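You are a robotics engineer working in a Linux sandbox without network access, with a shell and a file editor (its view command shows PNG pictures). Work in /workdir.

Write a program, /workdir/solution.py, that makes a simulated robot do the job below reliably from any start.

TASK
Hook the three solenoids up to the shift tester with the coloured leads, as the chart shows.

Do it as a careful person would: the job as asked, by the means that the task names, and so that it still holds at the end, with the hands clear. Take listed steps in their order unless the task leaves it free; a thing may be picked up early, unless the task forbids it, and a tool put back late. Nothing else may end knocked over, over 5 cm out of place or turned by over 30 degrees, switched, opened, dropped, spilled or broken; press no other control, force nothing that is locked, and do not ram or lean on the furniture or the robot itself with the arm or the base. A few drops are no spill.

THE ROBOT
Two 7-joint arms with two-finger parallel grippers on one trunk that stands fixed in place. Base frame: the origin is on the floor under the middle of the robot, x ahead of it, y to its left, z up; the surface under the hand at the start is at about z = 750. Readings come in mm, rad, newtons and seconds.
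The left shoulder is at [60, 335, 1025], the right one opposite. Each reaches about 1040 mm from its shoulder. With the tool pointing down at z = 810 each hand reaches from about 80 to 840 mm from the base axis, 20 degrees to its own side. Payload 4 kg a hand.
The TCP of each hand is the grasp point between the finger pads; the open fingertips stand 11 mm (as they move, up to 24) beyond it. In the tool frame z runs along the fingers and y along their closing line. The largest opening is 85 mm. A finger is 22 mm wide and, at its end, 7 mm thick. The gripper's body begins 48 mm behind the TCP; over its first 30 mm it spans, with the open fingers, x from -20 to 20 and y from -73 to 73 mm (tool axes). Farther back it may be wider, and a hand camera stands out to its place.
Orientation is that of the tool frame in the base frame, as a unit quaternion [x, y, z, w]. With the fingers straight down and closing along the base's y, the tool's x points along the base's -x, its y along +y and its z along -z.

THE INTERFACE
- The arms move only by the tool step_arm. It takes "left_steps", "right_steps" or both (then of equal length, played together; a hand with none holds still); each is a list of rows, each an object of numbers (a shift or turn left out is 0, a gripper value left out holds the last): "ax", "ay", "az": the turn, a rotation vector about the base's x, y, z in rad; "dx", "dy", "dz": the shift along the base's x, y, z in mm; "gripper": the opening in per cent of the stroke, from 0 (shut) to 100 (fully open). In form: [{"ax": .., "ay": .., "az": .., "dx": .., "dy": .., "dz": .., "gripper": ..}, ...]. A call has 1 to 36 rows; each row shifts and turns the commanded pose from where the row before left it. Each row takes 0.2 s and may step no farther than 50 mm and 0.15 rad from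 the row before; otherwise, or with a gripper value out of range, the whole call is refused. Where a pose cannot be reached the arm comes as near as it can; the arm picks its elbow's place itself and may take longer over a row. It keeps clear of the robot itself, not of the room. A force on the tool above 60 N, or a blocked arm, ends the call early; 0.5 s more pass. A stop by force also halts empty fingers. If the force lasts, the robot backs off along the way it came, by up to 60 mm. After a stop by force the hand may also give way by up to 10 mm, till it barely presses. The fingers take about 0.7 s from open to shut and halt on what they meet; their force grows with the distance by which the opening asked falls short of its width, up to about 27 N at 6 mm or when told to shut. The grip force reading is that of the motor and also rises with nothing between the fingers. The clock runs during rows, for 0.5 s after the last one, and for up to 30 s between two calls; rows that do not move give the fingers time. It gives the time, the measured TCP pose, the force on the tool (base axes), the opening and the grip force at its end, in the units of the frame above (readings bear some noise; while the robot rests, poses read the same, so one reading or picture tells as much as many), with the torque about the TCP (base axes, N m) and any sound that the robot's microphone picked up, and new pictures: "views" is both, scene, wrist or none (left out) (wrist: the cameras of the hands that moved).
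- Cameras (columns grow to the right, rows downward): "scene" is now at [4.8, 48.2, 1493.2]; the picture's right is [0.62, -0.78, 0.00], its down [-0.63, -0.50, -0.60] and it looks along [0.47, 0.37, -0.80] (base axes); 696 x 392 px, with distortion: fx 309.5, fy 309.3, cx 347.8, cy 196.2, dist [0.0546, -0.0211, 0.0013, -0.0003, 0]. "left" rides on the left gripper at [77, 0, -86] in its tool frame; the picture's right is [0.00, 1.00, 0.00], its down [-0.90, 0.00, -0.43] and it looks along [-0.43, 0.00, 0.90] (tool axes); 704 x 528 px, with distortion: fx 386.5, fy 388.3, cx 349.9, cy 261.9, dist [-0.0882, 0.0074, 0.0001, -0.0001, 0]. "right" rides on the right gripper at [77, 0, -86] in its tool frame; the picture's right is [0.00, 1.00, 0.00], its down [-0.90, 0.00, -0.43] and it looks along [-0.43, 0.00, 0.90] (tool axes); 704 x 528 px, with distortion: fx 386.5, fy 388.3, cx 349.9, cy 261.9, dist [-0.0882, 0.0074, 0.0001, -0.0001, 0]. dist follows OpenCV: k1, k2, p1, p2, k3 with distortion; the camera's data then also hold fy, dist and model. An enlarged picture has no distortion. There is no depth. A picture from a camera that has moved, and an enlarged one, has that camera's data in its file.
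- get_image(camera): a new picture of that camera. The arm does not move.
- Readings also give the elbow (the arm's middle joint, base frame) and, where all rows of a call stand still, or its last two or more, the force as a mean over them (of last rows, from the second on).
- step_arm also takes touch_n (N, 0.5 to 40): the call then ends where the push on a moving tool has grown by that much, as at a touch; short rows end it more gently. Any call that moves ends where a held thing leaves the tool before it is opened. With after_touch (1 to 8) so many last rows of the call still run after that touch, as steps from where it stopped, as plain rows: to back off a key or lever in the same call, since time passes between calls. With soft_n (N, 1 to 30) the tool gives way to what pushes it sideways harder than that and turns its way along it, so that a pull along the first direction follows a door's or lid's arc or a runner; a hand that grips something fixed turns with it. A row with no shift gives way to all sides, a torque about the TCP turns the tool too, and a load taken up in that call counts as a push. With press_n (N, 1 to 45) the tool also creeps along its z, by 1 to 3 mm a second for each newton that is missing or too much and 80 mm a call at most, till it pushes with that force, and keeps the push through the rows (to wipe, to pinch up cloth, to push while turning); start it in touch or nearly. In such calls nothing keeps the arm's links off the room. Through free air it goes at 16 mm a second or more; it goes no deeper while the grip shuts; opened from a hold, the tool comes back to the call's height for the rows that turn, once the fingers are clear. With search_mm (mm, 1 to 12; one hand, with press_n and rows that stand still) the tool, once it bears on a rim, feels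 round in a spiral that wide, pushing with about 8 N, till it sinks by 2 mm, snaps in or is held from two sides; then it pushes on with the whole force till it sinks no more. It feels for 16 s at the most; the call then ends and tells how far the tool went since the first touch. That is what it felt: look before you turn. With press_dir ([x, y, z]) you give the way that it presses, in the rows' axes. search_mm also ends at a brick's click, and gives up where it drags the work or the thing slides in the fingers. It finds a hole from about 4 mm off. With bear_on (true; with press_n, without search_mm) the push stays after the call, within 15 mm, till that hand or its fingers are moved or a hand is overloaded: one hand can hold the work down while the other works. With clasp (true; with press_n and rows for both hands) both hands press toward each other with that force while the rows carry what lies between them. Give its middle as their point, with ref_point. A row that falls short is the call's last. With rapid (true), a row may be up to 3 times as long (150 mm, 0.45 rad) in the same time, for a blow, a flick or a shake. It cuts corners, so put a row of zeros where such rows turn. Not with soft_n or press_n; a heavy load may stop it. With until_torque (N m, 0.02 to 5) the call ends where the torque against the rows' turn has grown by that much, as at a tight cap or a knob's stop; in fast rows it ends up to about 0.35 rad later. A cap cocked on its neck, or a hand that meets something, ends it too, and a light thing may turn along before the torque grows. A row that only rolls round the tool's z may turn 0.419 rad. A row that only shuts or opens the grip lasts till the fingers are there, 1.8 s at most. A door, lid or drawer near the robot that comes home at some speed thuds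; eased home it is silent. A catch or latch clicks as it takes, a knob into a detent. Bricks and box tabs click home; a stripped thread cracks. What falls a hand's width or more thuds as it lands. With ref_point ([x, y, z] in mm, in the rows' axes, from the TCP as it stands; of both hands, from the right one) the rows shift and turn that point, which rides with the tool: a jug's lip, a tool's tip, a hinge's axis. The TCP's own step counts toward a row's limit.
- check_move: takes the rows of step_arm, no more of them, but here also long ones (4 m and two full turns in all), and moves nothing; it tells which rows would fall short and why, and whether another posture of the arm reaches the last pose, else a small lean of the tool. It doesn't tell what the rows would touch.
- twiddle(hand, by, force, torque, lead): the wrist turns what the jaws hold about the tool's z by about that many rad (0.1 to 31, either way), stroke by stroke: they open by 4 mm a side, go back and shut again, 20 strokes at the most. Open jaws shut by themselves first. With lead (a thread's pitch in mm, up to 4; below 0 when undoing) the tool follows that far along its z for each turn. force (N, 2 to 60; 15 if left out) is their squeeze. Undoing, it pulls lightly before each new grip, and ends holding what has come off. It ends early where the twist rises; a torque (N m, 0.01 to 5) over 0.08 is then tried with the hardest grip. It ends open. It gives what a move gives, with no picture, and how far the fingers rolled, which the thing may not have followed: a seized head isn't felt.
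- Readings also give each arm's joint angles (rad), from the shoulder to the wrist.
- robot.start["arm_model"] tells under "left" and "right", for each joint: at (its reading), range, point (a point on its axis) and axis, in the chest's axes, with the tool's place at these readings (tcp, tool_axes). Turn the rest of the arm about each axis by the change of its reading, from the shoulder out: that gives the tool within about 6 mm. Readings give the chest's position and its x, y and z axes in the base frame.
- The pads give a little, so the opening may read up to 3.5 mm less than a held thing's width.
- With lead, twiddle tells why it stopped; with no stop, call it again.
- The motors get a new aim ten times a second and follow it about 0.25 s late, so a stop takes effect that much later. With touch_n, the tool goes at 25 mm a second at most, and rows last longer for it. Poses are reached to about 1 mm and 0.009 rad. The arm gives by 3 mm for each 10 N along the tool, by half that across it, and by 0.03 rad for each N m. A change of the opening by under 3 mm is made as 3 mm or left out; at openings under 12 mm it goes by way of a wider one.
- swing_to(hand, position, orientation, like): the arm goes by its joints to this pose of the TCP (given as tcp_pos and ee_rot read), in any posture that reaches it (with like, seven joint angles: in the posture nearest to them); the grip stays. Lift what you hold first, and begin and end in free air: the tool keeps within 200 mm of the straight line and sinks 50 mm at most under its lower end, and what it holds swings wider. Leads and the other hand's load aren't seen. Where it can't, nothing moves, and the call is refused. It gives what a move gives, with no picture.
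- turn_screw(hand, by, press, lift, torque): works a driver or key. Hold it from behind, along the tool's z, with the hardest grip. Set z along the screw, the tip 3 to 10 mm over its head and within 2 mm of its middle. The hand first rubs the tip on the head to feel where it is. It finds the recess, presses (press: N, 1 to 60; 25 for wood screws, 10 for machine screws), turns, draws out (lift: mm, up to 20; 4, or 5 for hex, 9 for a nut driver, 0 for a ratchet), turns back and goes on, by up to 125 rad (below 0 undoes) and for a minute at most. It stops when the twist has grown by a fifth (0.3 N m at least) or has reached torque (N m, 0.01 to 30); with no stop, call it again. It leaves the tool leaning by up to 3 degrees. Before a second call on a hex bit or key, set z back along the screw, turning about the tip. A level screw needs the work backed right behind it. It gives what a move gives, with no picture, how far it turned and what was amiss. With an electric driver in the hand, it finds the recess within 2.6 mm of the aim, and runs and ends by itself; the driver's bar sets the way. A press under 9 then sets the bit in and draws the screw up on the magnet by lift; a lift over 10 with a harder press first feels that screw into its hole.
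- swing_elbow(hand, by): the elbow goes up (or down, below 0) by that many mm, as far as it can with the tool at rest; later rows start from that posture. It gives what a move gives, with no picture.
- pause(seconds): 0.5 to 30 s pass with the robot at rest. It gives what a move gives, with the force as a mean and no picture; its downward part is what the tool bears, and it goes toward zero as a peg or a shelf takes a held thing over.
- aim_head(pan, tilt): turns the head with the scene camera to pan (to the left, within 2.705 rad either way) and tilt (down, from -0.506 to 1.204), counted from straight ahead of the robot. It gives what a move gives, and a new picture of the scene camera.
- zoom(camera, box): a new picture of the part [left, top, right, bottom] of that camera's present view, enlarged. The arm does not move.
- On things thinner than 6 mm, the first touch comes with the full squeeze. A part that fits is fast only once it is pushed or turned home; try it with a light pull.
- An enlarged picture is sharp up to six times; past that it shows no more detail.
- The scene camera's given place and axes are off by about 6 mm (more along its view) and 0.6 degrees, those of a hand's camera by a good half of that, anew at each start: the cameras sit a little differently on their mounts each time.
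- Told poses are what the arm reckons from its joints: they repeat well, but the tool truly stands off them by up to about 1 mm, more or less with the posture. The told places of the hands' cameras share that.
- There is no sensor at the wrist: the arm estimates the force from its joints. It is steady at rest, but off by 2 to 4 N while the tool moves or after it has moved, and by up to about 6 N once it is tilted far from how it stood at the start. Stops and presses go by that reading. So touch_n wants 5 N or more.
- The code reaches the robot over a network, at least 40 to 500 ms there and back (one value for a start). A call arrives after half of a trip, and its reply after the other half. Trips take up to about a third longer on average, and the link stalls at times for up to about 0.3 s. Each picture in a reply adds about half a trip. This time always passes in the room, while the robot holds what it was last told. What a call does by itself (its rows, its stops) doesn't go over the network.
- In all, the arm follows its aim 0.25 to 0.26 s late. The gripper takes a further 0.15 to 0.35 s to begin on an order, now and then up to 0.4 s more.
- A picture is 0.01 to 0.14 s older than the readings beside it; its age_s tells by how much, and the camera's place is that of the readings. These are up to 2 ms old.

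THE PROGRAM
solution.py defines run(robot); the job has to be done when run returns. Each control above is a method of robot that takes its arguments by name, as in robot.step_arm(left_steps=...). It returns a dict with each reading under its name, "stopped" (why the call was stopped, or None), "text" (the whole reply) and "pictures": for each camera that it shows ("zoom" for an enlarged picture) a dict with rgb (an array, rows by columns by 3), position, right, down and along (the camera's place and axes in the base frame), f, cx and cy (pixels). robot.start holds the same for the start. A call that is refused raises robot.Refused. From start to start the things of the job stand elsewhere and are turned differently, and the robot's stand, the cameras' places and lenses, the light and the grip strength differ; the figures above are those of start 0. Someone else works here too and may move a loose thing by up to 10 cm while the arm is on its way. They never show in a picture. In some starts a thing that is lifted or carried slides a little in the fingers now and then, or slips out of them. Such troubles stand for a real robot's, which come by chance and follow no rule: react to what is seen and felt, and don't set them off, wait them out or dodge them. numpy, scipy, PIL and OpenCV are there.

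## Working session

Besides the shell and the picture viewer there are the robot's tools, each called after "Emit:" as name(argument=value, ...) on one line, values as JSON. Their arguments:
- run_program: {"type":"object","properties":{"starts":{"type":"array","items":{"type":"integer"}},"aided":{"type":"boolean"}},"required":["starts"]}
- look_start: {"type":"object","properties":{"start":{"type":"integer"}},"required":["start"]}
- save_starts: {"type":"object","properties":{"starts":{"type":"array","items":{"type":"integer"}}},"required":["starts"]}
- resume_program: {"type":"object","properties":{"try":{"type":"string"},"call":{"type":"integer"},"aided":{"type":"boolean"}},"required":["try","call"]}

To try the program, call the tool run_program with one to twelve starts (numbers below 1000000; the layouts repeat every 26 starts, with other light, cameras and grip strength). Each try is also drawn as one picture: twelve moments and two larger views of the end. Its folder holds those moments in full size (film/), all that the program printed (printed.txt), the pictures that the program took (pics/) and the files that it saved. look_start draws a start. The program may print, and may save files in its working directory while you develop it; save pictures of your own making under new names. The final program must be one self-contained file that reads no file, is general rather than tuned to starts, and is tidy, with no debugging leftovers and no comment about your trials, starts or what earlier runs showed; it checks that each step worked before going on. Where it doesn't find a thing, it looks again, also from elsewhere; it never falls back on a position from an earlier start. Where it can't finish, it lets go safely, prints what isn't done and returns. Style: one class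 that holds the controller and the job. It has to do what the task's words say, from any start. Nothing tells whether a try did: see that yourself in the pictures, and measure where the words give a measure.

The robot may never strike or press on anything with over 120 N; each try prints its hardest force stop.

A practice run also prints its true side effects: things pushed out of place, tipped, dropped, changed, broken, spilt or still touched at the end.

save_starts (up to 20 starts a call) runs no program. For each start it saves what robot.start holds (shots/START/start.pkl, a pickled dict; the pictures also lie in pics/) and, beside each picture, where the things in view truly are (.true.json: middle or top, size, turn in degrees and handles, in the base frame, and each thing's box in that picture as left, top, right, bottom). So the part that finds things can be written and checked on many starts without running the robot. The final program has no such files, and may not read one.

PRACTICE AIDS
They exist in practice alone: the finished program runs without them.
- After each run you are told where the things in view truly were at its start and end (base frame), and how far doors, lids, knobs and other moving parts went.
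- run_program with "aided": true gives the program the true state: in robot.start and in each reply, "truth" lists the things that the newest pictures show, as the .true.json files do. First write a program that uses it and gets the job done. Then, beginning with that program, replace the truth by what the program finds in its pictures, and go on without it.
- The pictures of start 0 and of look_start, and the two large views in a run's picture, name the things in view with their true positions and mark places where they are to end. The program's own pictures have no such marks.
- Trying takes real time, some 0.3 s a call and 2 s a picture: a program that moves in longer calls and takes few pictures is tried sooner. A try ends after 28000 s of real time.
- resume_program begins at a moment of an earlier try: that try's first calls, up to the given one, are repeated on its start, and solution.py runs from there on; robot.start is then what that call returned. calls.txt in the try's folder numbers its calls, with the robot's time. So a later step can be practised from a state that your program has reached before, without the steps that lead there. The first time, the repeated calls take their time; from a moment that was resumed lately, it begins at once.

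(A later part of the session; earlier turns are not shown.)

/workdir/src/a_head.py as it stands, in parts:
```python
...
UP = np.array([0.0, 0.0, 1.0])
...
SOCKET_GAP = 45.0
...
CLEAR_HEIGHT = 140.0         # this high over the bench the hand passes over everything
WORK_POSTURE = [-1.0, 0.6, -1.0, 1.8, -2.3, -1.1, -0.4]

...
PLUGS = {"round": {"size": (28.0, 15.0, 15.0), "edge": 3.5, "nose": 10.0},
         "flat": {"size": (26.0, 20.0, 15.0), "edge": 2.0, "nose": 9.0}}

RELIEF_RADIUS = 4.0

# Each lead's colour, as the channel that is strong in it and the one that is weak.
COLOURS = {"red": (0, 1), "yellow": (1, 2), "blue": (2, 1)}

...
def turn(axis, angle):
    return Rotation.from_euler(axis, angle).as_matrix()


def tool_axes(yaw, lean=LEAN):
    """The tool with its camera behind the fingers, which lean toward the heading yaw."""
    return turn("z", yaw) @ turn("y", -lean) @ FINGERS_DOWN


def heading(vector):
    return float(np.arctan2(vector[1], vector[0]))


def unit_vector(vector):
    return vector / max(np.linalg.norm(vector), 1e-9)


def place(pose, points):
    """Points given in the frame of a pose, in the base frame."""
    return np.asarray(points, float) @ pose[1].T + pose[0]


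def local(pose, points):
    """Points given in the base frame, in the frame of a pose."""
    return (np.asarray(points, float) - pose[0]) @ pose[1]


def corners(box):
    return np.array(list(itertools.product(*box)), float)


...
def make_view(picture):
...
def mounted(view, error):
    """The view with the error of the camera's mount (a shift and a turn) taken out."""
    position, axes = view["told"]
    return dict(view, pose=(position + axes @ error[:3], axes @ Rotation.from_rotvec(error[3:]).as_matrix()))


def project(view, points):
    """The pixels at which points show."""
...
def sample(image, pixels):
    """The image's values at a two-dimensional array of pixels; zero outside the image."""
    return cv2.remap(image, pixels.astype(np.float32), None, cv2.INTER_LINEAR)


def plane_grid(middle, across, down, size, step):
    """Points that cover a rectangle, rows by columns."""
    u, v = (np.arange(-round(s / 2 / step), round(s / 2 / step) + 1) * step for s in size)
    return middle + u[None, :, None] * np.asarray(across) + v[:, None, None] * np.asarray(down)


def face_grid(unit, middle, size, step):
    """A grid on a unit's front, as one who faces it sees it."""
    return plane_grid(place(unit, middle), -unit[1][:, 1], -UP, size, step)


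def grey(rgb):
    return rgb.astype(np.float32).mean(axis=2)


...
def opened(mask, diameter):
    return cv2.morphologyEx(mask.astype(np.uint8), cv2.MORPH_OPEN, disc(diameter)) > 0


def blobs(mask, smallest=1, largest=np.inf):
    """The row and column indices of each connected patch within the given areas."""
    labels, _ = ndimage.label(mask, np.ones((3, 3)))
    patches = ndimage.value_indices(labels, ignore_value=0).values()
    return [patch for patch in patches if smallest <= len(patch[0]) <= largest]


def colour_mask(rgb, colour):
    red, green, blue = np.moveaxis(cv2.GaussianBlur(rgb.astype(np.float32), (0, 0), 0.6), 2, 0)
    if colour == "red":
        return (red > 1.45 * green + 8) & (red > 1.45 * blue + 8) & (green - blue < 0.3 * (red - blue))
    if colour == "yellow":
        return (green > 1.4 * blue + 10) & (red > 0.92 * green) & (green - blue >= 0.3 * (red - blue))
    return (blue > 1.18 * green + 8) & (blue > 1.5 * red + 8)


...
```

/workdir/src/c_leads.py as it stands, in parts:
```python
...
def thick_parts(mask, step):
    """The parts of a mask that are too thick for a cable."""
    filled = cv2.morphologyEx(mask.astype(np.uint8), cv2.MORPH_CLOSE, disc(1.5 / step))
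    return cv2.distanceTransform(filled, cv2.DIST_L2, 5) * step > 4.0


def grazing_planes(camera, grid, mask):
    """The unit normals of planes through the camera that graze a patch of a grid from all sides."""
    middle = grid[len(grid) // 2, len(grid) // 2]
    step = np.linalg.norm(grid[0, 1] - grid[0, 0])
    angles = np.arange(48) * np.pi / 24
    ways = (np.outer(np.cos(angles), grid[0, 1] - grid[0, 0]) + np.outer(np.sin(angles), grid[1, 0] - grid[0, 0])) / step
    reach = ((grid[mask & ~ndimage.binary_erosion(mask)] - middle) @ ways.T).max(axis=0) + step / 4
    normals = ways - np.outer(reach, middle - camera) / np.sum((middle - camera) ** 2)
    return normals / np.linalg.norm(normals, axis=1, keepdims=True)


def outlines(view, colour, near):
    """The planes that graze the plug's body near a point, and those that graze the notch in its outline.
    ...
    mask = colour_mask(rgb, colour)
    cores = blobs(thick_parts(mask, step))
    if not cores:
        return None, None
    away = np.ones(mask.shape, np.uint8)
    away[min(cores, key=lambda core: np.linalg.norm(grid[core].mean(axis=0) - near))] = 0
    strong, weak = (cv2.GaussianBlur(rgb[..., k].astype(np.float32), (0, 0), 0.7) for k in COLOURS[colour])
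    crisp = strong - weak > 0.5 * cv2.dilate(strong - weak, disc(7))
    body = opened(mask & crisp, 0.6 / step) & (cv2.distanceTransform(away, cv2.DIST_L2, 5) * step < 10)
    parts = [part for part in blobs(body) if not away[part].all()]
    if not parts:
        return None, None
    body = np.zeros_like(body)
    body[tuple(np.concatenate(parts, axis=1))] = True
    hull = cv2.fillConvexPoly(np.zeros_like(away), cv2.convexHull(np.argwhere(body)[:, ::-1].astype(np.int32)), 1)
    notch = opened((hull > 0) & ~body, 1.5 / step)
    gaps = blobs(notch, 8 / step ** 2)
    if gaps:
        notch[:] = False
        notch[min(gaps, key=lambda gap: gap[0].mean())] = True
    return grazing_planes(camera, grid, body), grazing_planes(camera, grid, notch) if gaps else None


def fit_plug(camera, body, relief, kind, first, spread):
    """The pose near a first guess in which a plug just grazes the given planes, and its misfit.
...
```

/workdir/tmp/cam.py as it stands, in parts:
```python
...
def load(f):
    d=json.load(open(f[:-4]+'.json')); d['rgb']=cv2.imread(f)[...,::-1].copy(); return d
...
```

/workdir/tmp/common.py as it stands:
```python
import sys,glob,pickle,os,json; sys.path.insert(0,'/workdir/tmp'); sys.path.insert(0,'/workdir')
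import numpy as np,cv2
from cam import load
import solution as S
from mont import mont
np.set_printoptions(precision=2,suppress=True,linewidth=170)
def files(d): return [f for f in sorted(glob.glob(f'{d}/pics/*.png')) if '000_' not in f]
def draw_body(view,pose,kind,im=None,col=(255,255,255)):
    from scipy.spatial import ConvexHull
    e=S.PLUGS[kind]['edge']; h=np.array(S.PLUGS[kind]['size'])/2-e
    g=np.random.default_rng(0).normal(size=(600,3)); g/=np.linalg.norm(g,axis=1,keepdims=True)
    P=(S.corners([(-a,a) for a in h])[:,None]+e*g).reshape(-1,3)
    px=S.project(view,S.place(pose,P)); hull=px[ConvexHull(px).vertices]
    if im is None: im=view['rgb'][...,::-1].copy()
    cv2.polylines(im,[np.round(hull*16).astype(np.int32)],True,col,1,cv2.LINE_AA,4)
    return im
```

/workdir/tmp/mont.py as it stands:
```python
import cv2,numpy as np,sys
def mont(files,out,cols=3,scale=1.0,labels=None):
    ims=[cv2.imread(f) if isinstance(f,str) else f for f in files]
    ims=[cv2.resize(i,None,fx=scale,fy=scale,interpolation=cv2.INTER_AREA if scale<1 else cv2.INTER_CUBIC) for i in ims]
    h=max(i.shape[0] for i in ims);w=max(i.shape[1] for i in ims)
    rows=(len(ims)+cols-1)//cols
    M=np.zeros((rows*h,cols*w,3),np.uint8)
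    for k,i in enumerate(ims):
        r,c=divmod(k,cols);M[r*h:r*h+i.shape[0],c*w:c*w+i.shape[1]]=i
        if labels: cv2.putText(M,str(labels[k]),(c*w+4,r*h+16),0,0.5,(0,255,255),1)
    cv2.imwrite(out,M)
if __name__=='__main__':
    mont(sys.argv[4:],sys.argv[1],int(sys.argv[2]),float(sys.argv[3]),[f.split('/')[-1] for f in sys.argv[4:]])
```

View /workdir/tmp/v.png

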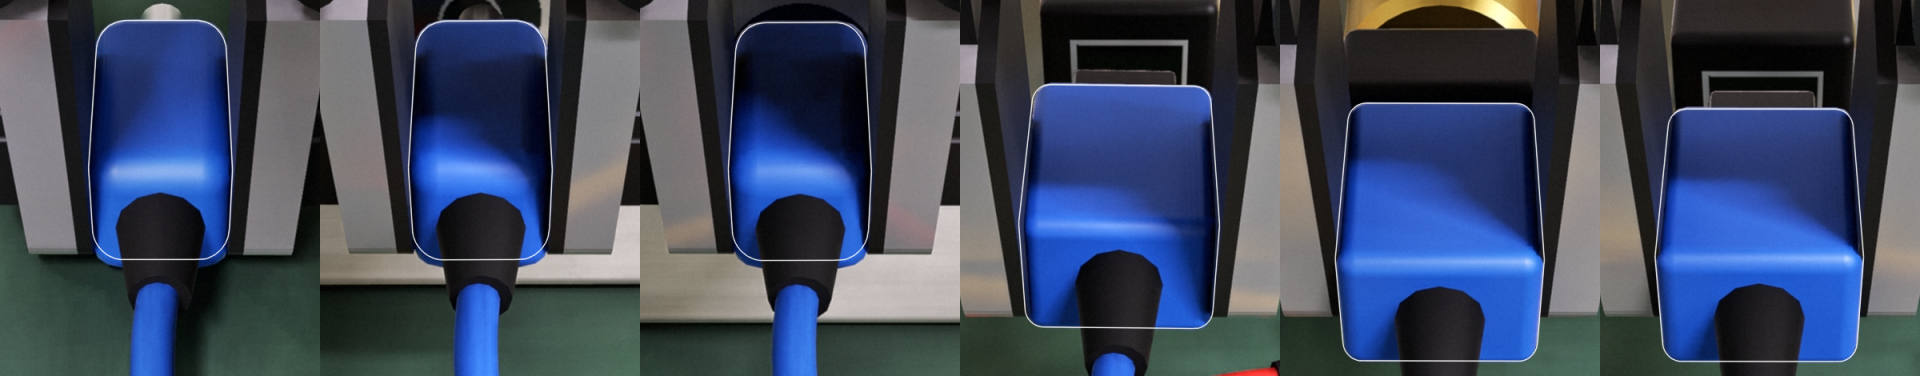

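```bash
cd /workdir; python3 - <<'E'
s=open('src/c_leads.py').read()
s=s.replace('def grazing_planes(camera, grid, mask):','def grazing_planes(camera, grid, mask, margin):').replace('+ step / 4','+ margin * step').replace('* step < 10)','* step < 15)')
s=s.replace('grazing_planes(camera, grid, body), grazing_planes(camera, grid, notch) if','grazing_planes(camera, grid, body, 0.7), grazing_planes(camera, grid, notch, -0.2) if')
open('src/c_leads.py','w').write(s)
E
sed -i 's/RELIEF_RADIUS = 4.0/RELIEF_RADIUS = 4.3/' src/a_head.py
cat src/a_head.py src/c_leads.py src/d_job.py > solution.py; python3 tmp/t4.py | grep -v '^\['; python3 - <<'E'
import cv2
im=cv2.imread('/workdir/runs/011_start13/film.png'); print(im.shape)
E
ls runs/011_start13/film
```

```text
round [28.    3.48 -0.02  0.02 -0.04  4.23] 0.047921062983086495
flat [26.22  2.03 -0.01  0.07  0.01  4.37] 0.049840789816103744
020_zoom.png [3.38 0.75 1.27] 0.002 0.025 | [3.25 0.75 1.35] 0.027
024_zoom.png [3.98 0.75 0.81] 0.005 0.034 | [3.71 0.74 0.99] 0.039
026_zoom.png [3.88 0.78 0.69] 0.002 0.029 | [3.76 0.78 0.77] 0.031
049_zoom.png [4.71 0.82 0.33] 0.01 0.035 | [4.11 0.85 0.72] 0.05
066_zoom.png [-1.65  0.77  1.8 ] 0.056 0.02 | [-5.65  0.77  4.53] 0.226
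086_zoom.png [-1.36  0.81  1.21] 0.013 0.03 | [-2.    0.82  1.64] 0.062
(1000, 1280, 3)
00_0s.png
01_15s.png
02_28s.png
03_34s.png
04_40s.png
05_46s.png
06_52s.png
07_64s.png
08_71s.png
09_78s.png
10_91s.png
11_92s.png
```

```bash
cd /workdir; python3 - <<'E'
import sys; sys.path.insert(0,'tmp')
from common import *
fs=sorted(glob.glob('runs/005_start0/film/*.png')); print(cv2.imread(fs[0]).shape,[f[-10:] for f in fs])
print([f[-13:] for f in glob.glob('runs/00[4567]_start0/pics/*scene.png')])
mont(['runs/004_start0/pics/007_scene.png','runs/004_start0/pics/010_scene.png','runs/004_start0/pics/015_scene.png','runs/007_start0/pics/087_scene.png'],'tmp/v.png',2,1.3)
E
```

```text
(400, 640, 3) ['/00_0s.png', '01_15s.png', '02_26s.png', '03_33s.png', '04_39s.png', '05_44s.png', '06_49s.png', '07_53s.png', '08_56s.png', '09_58s.png', '10_59s.png', '11_59s.png']
['036_scene.png', '084_scene.png', '082_scene.png', '079_scene.png', '083_scene.png', '081_scene.png', '085_scene.png', '078_scene.png', '043_scene.png', '092_scene.png', '091_scene.png', '094_scene.png', '088_scene.png', '093_scene.png', '087_scene.png', '000_scene.png', '010_scene.png', '002_scene.png', '007_scene.png', '015_scene.png', '008_scene.png', '004_scene.png', '023_scene.png', '000_scene.png', '029_scene.png', '021_scene.png', '027_scene.png', '016_scene.png', '017_scene.png', '028_scene.png', '030_scene.png', '025_scene.png', '022_scene.png', '031_scene.png']
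```

View /workdir/runs/005_start0/film.png

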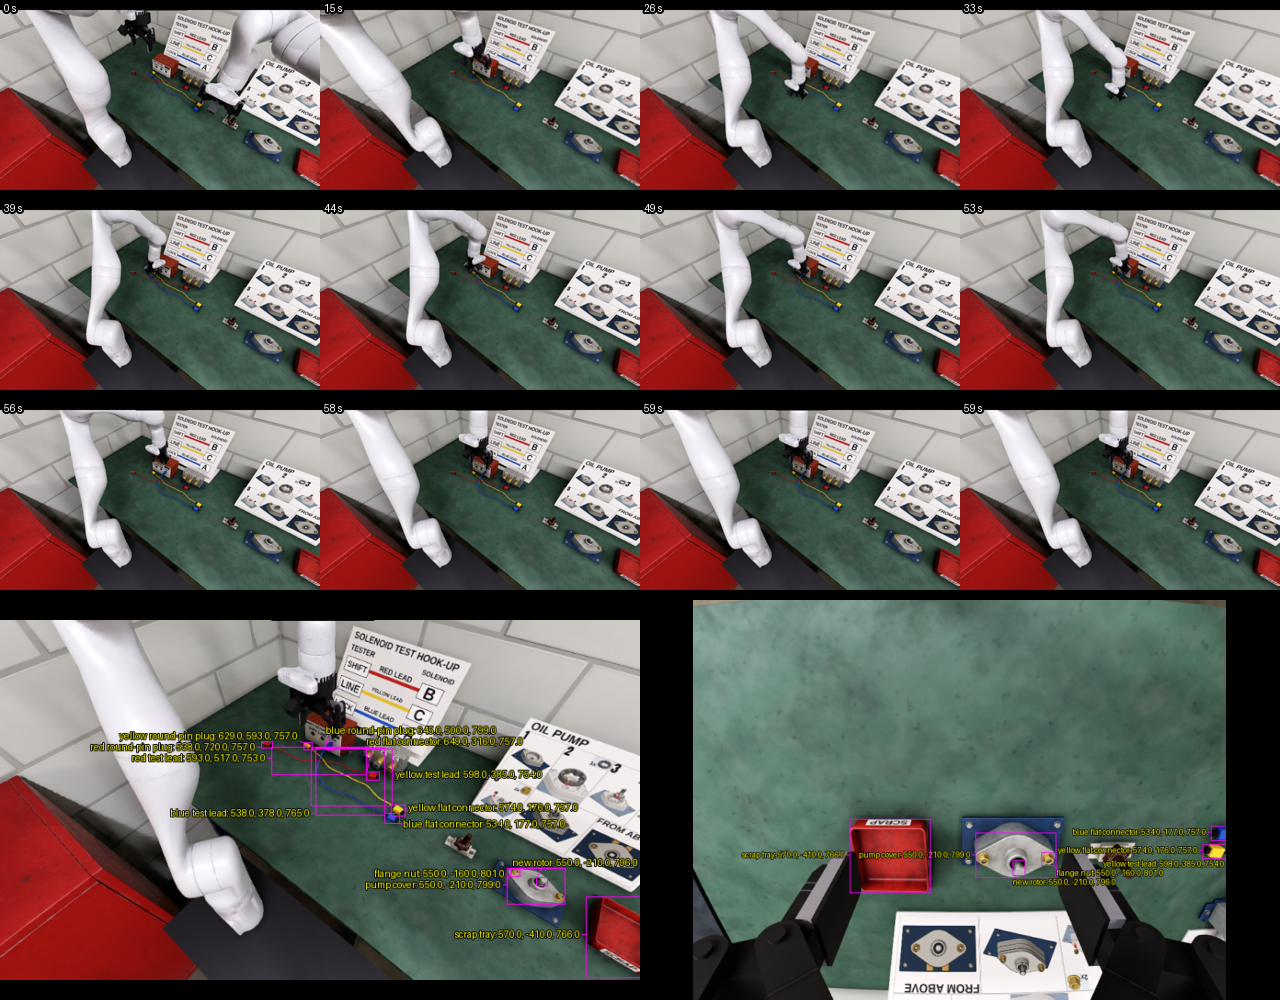

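```bash
cd /workdir; cat > src/b_chart.py <<'E'


# ---------------------------------------------------------------- the chart

def lettering(rgb):
    """The dark lettering that stands free within a patch, scaled for comparison; None if there is none."""
    shade = grey(rgb)
    height, width = shade.shape
    ink = shade < (np.percentile(shade, 85) + np.percentile(shade, 3)) / 2
    glyphs = [(v, u) for v, u in blobs(ink)
              if np.ptp(v) > 0.25 * height and 0 < v.min() and v.max() < height - 1 and 0 < u.min() and u.max() < width - 1]
    if not glyphs:
        return None
    v, u = np.concatenate(glyphs, axis=1)
    cut = cv2.resize(shade[v.min():v.max() + 1, u.min():u.max() + 1], (48, 16), interpolation=cv2.INTER_AREA)
    cut = cv2.GaussianBlur(cut, (0, 0), 1.0)
    return unit_vector((cut - cut.mean()).ravel())


def read_labels(view, unit, kind):
    """The lettering over each of a unit's sockets."""
    depth, height, size = (0, 19, (44, 18)) if kind == "round" else (48, 27, (20, 18))
    grids = [face_grid(unit, [depth, y, height], size, 0.25) for y in (SOCKET_GAP, 0, -SOCKET_GAP)]
    return [lettering(sample(view["rgb"], project(view, grid))) for grid in grids]


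def read_chart(view, middle, labels):
    """The socket that the chart gives to each end of each lead, or None if that isn't clear.

    Each row of the chart is a bar in the lead's colour, from a tester's socket to a solenoid.
    """
    step = 0.5
    chart = sample(view["rgb"], project(view, plane_grid(middle, [0, -1, 0], -UP, (620, 280), step)))
    names = {kind: [] for kind in PLUGS}
    for colour in COLOURS:
        bars = [(v, u) for v, u in blobs(opened(colour_mask(chart, colour), 3 / step))
                if np.ptp(u) > 120 / step and len(u) < 0.1 * np.ptp(u) ** 2]
        if len(bars) != 1:
            return None
        v, u = bars[0]
        slope, length = np.polyfit(u, v, 1), np.ptp(u)
        for kind, centre, width in (("round", u.min() - 0.27 * length, 0.54), ("flat", u.max() + 0.2 * length, 0.36)):
            size = (int(width * length), int(0.19 * length))
            names[kind].append(lettering(cv2.getRectSubPix(chart, size, (centre, np.polyval(slope, centre)))))
    wiring = {}
    for kind in PLUGS:
        if any(name is None for name in names[kind] + labels[kind]):
            return None
        likeness = np.array(names[kind]) @ np.array(labels[kind]).T
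        best = likeness.argmax(axis=1)
        if len(set(best)) < 3 or likeness.max(axis=1).min() < 0.6:
            return None
        wiring.update({(colour, kind): int(index) for colour, index in zip(COLOURS, best)})
    return wiring
E
cat >> src/c_leads.py <<'E'


def cable_share(view, colour, plug):
    """How much of the strip behind a plug shows its cable."""
    strip = plane_grid(place(plug, [-34, 0, 0]) - 3 * UP, plug[1][:, 0], np.cross(UP, plug[1][:, 0]), (18, 16), 0.5)
    return colour_mask(sample(view["rgb"], project(view, strip)), colour).mean()


def see_plug(view, colour, near, bench):
    """The kind, pose and misfit of the plug that lies on the bench near a point, or None."""
    body, _ = outlines(view, colour, near)
    if body is None:
        return None
    fits = []
    for (kind, roll), yaw in itertools.product((("round", 0), ("flat", 0), ("flat", np.pi / 2)), (-1.0, 0.0, 1.0)):
        rolled = np.abs(turn("x", roll))
        first = (np.r_[near[:2], bench + (rolled @ PLUGS[kind]["size"])[2] / 2], turn("z", yaw) @ turn("x", roll))
        spread = np.r_[rolled @ [30, 30, 0.5], rolled @ [0.005, 0.005, 2.0]]
        fits.append((kind, *fit_plug(view["pose"][0], body, body[:0], kind, first, spread)))
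    kind, plug, misfit = min(fits, key=lambda fit: fit[2])
    plug = max(plug, (plug[0], turn("z", np.pi) @ plug[1]), key=lambda pose: cable_share(view, colour, pose))
    return (kind, plug, misfit) if misfit < 1.0 and cable_share(view, colour, plug) > 0.04 else None


def see_held(view, colour, kind, guess):
    """The pose of the plug between the fingers, or None. Its sides are left out: they mirror in the pads."""
    body, relief = outlines(view, colour, guess[0])
    if relief is None:
        return None
    along, across, up = guess[1].T
    plug, misfit = fit_plug(view["pose"][0], body[np.abs(body @ across) < 0.3], relief[relief @ (along + up) > 0.4],
                            kind, guess, np.array([8, 5, 8, 0.005, 0.2, 0.005]))
    return plug if misfit < 0.12 else None


# ---------------------------------------------------------------- room for the hand

def chart_leads(view, solids):
    """The view with masks of where the leads show and of where nothing hides the bench."""
    height, width = view["rgb"].shape[:2]
    x, y = (np.arange(width) - view["c"][0]) / view["f"][0], (np.arange(height)[:, None] - view["c"][1]) / view["f"][1]
    clear = ((y < 0.11) | ((np.abs(x) < 0.27) & (y < 0.5))).astype(np.uint8)
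    for pose, box in solids:
        pixels = project(view, place(pose, corners(np.add(box, [-3, 3]))))
        cv2.fillConvexPoly(clear, cv2.convexHull(np.round(pixels).astype(np.int32)), 0)
    leads = {colour: colour_mask(view["rgb"], colour).astype(np.uint8) & clear for colour in COLOURS}
    return dict(view, clear=clear, leads=leads)


def filled(views, colour, points, least=1):
    """Which points show as that lead in every view that sees them."""
    seen = shown = 0
    for view in views:
        pixels = project(view, points).reshape(-1, points.shape[-2], 2)
        clear = sample(view["clear"], pixels)
        seen, shown = seen + clear, shown + (sample(view["leads"][colour], pixels) & clear)
    return ((shown == seen) & (seen >= least)).reshape(points.shape[:-1])


def clutter(views, colours, spot, width):
    """How many probes meet these leads where the fingers go down on both sides of a thing at a spot."""
    probes = [(x, side * (width / 2 + y), z) for z in (2.5, 7, 13, 20, 28, 36, 44) for side in (-1, 1)
              for x in np.arange(-15 - 0.25 * z, 11, 2.0) for y in np.arange(2.0, 15 if z < 5 else 22, 1.5)]
    return sum(int(filled(views, colour, place(spot, probes), least=2).sum()) for colour in colours)


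def hand_hull(gap):
    """Points on the outside of the hand, in the tool frame."""
    levels = np.arange(24.0, -130, -6)
    breadth = np.interp(-levels, (-24, -16, 6, 26, 50, 70), (gap / 2 + 8, gap / 2 + 16, gap / 2 + 18, gap / 2 + 32, 62, 68))
    depth = np.interp(-levels, (14, 26, 78, 90), (11, 20, 20, 40))
    rim = [(a, b) for a, b in itertools.product(np.linspace(-1, 1, 5), np.linspace(-1, 1, 9)) if 1 in (abs(a), abs(b))]
    gripper = [(a * x, b * y, z) for z, y, x in zip(levels, breadth, depth) for a, b in rim]
    camera = itertools.product((55, 77, 100), (-28, 0, 28), (-112, -90, -66))
    return np.array(gripper + list(camera))


def clearance(solids, tool, gap):
    """How far the hand stays from the solids at this pose and on its way down to it."""
    points = place(tool, hand_hull(gap))
    least = np.inf
    for pose, box in solids:
        inner, box = local(pose, points), np.array(box)
        beyond = np.maximum(inner - box[:, 1], (box[:, 0] - inner) * [1, 1, 0] - [0, 0, 1e3])
        least = min(least, (np.linalg.norm(np.maximum(beyond, 0), axis=1) + np.minimum(beyond.max(axis=1), 0)).min())
    return least


def plug_grip(plug, bench):
    """The tool's pose with the fingertips on the bench, on both sides of a plug."""
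    yaw = heading(plug[1][:, 0])
    return np.r_[plug[0][:2], bench] + turn("z", yaw) @ [-7.0, 0, 26.0], tool_axes(yaw)


def cable_spots(views, colour, plug, bench):
    """Poses along the middle of a plug's cable where it lies on the bench, the nearest to the plug first."""
    grid = plane_grid(np.r_[plug[0][:2], bench + CABLE / 2], [1, 0, 0], [0, 1, 0], (560, 560), 1.0)
    lying = filled(views, colour, grid, least=2)
    points = grid[lying & (ndimage.distance_transform_edt(~thick_parts(lying, 1.0)) > 24)]
    tree, spots = cKDTree(points), []
    for point in sorted(points, key=lambda p: np.linalg.norm(p - plug[0])):
        if np.linalg.norm(point - plug[0]) < 36 or any(np.linalg.norm(point - spot[0]) < 8 for spot in spots):
            continue
        piece = points[tree.query_ball_point(point, 12)]
        if len(piece) > 30:
            spreads, ways = np.linalg.eigh(np.cov(piece[:, :2].T))
            if spreads[0] < 5 and spreads[1] > 25:
                spots.append((np.r_[piece.mean(axis=0)[:2], bench], turn("z", heading(ways[:, 1]))))
    return spots
E
python3 - <<'E'
s=open('/workdir/src/a_head.py').read()
s=s.replace('''RELIEF_RADIUS = 4.3
''','''RELIEF_RADIUS = 4.3
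CABLE = 4.5

# The boxes that the units fill, as ranges of x, y and z from the middle socket.
BOXES = {"round": [((0, 84), (-84, 84), (-48, 52)), ((20, 64), (-104, 104), (-48, -40))],
         "flat": [((0, 48), (-58, 58), (-13, 13)), ((47, 108), (-73, 73), (-48, 42)), ((38, 118), (-96, 96), (-48, -36))]}
SEATED_BOX = ((-45, 0), (-11, 11), (-8, 8))
''').replace("WORK_POSTURE = [-1.0, 0.6, -1.0, 1.8, -2.3, -1.1, -0.4]","WORK_POSTURE = [-1.06, 0.79, -1.66, 1.67, -2.2, -1.36, -0.66]   # leaves the wrist room to turn both ways")
s=s.replace('''(green > 1.4 * blue + 10) & (red > 0.92 * green) & (green - blue >= 0.3 * (red - blue))''','''(green > 1.4 * blue + 10) & (red > 0.92 * green) & (green > 0.6 * red)''')
s=s.replace('''"yellow": (1, 2), "blue": (2, 1)}''','''"yellow": (0, 2), "blue": (2, 0)}''')
open('/workdir/src/a_head.py','w').write(s)
E
cat src/a_head.py src/b_chart.py src/c_leads.py src/d_job.py > solution.py; python3 tmp/t4.py | grep -v '^\['
cat > tmp/t5.py <<'E'
from common import *
import time
C=pickle.load(open('tmp/cal11.pkl','rb'))
for s in (2,5,7,9,11,13,14,15):
    m,u=C[s]; V=[S.mounted(S.make_view(load(f)),m) for f in files(f'runs/011_start{s}')[:9]]
    labels={'round':S.read_labels(V[1],u['round'],'round'),'flat':S.read_labels(V[5],u['flat'],'flat')}
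    print(s,S.read_chart(V[0],u['round'][0]+[225,-130,130],labels))
E
python3 tmp/t5.py
```

```text
round [27.98  3.47 -0.02  0.02 -0.02  4.23] 0.04593766383028125
flat [26.2   2.01 -0.01  0.05  0.04  4.36] 0.04768165533501669
020_zoom.png [3.25 0.74 1.36] 0.001 0.025 | [3.21 0.74 1.39] 0.025
024_zoom.png [3.98 0.75 0.82] 0.004 0.033 | [3.75 0.74 0.97] 0.038
026_zoom.png [3.96 0.78 0.66] 0.001 0.036 | [3.91 0.78 0.69] 0.037
049_zoom.png [4.5  0.82 0.48] 0.007 0.039 | [4.06 0.84 0.77] 0.048
066_zoom.png [-1.71  0.76  1.83] 0.054 0.022 | [-5.47  0.76  4.4 ] 0.218
086_zoom.png [-1.49  0.81  1.31] 0.011 0.029 | [-2.04  0.82  1.67] 0.055
2 None
5 None
7 None
9 None
11 None
13 None
14 None
15 None
```

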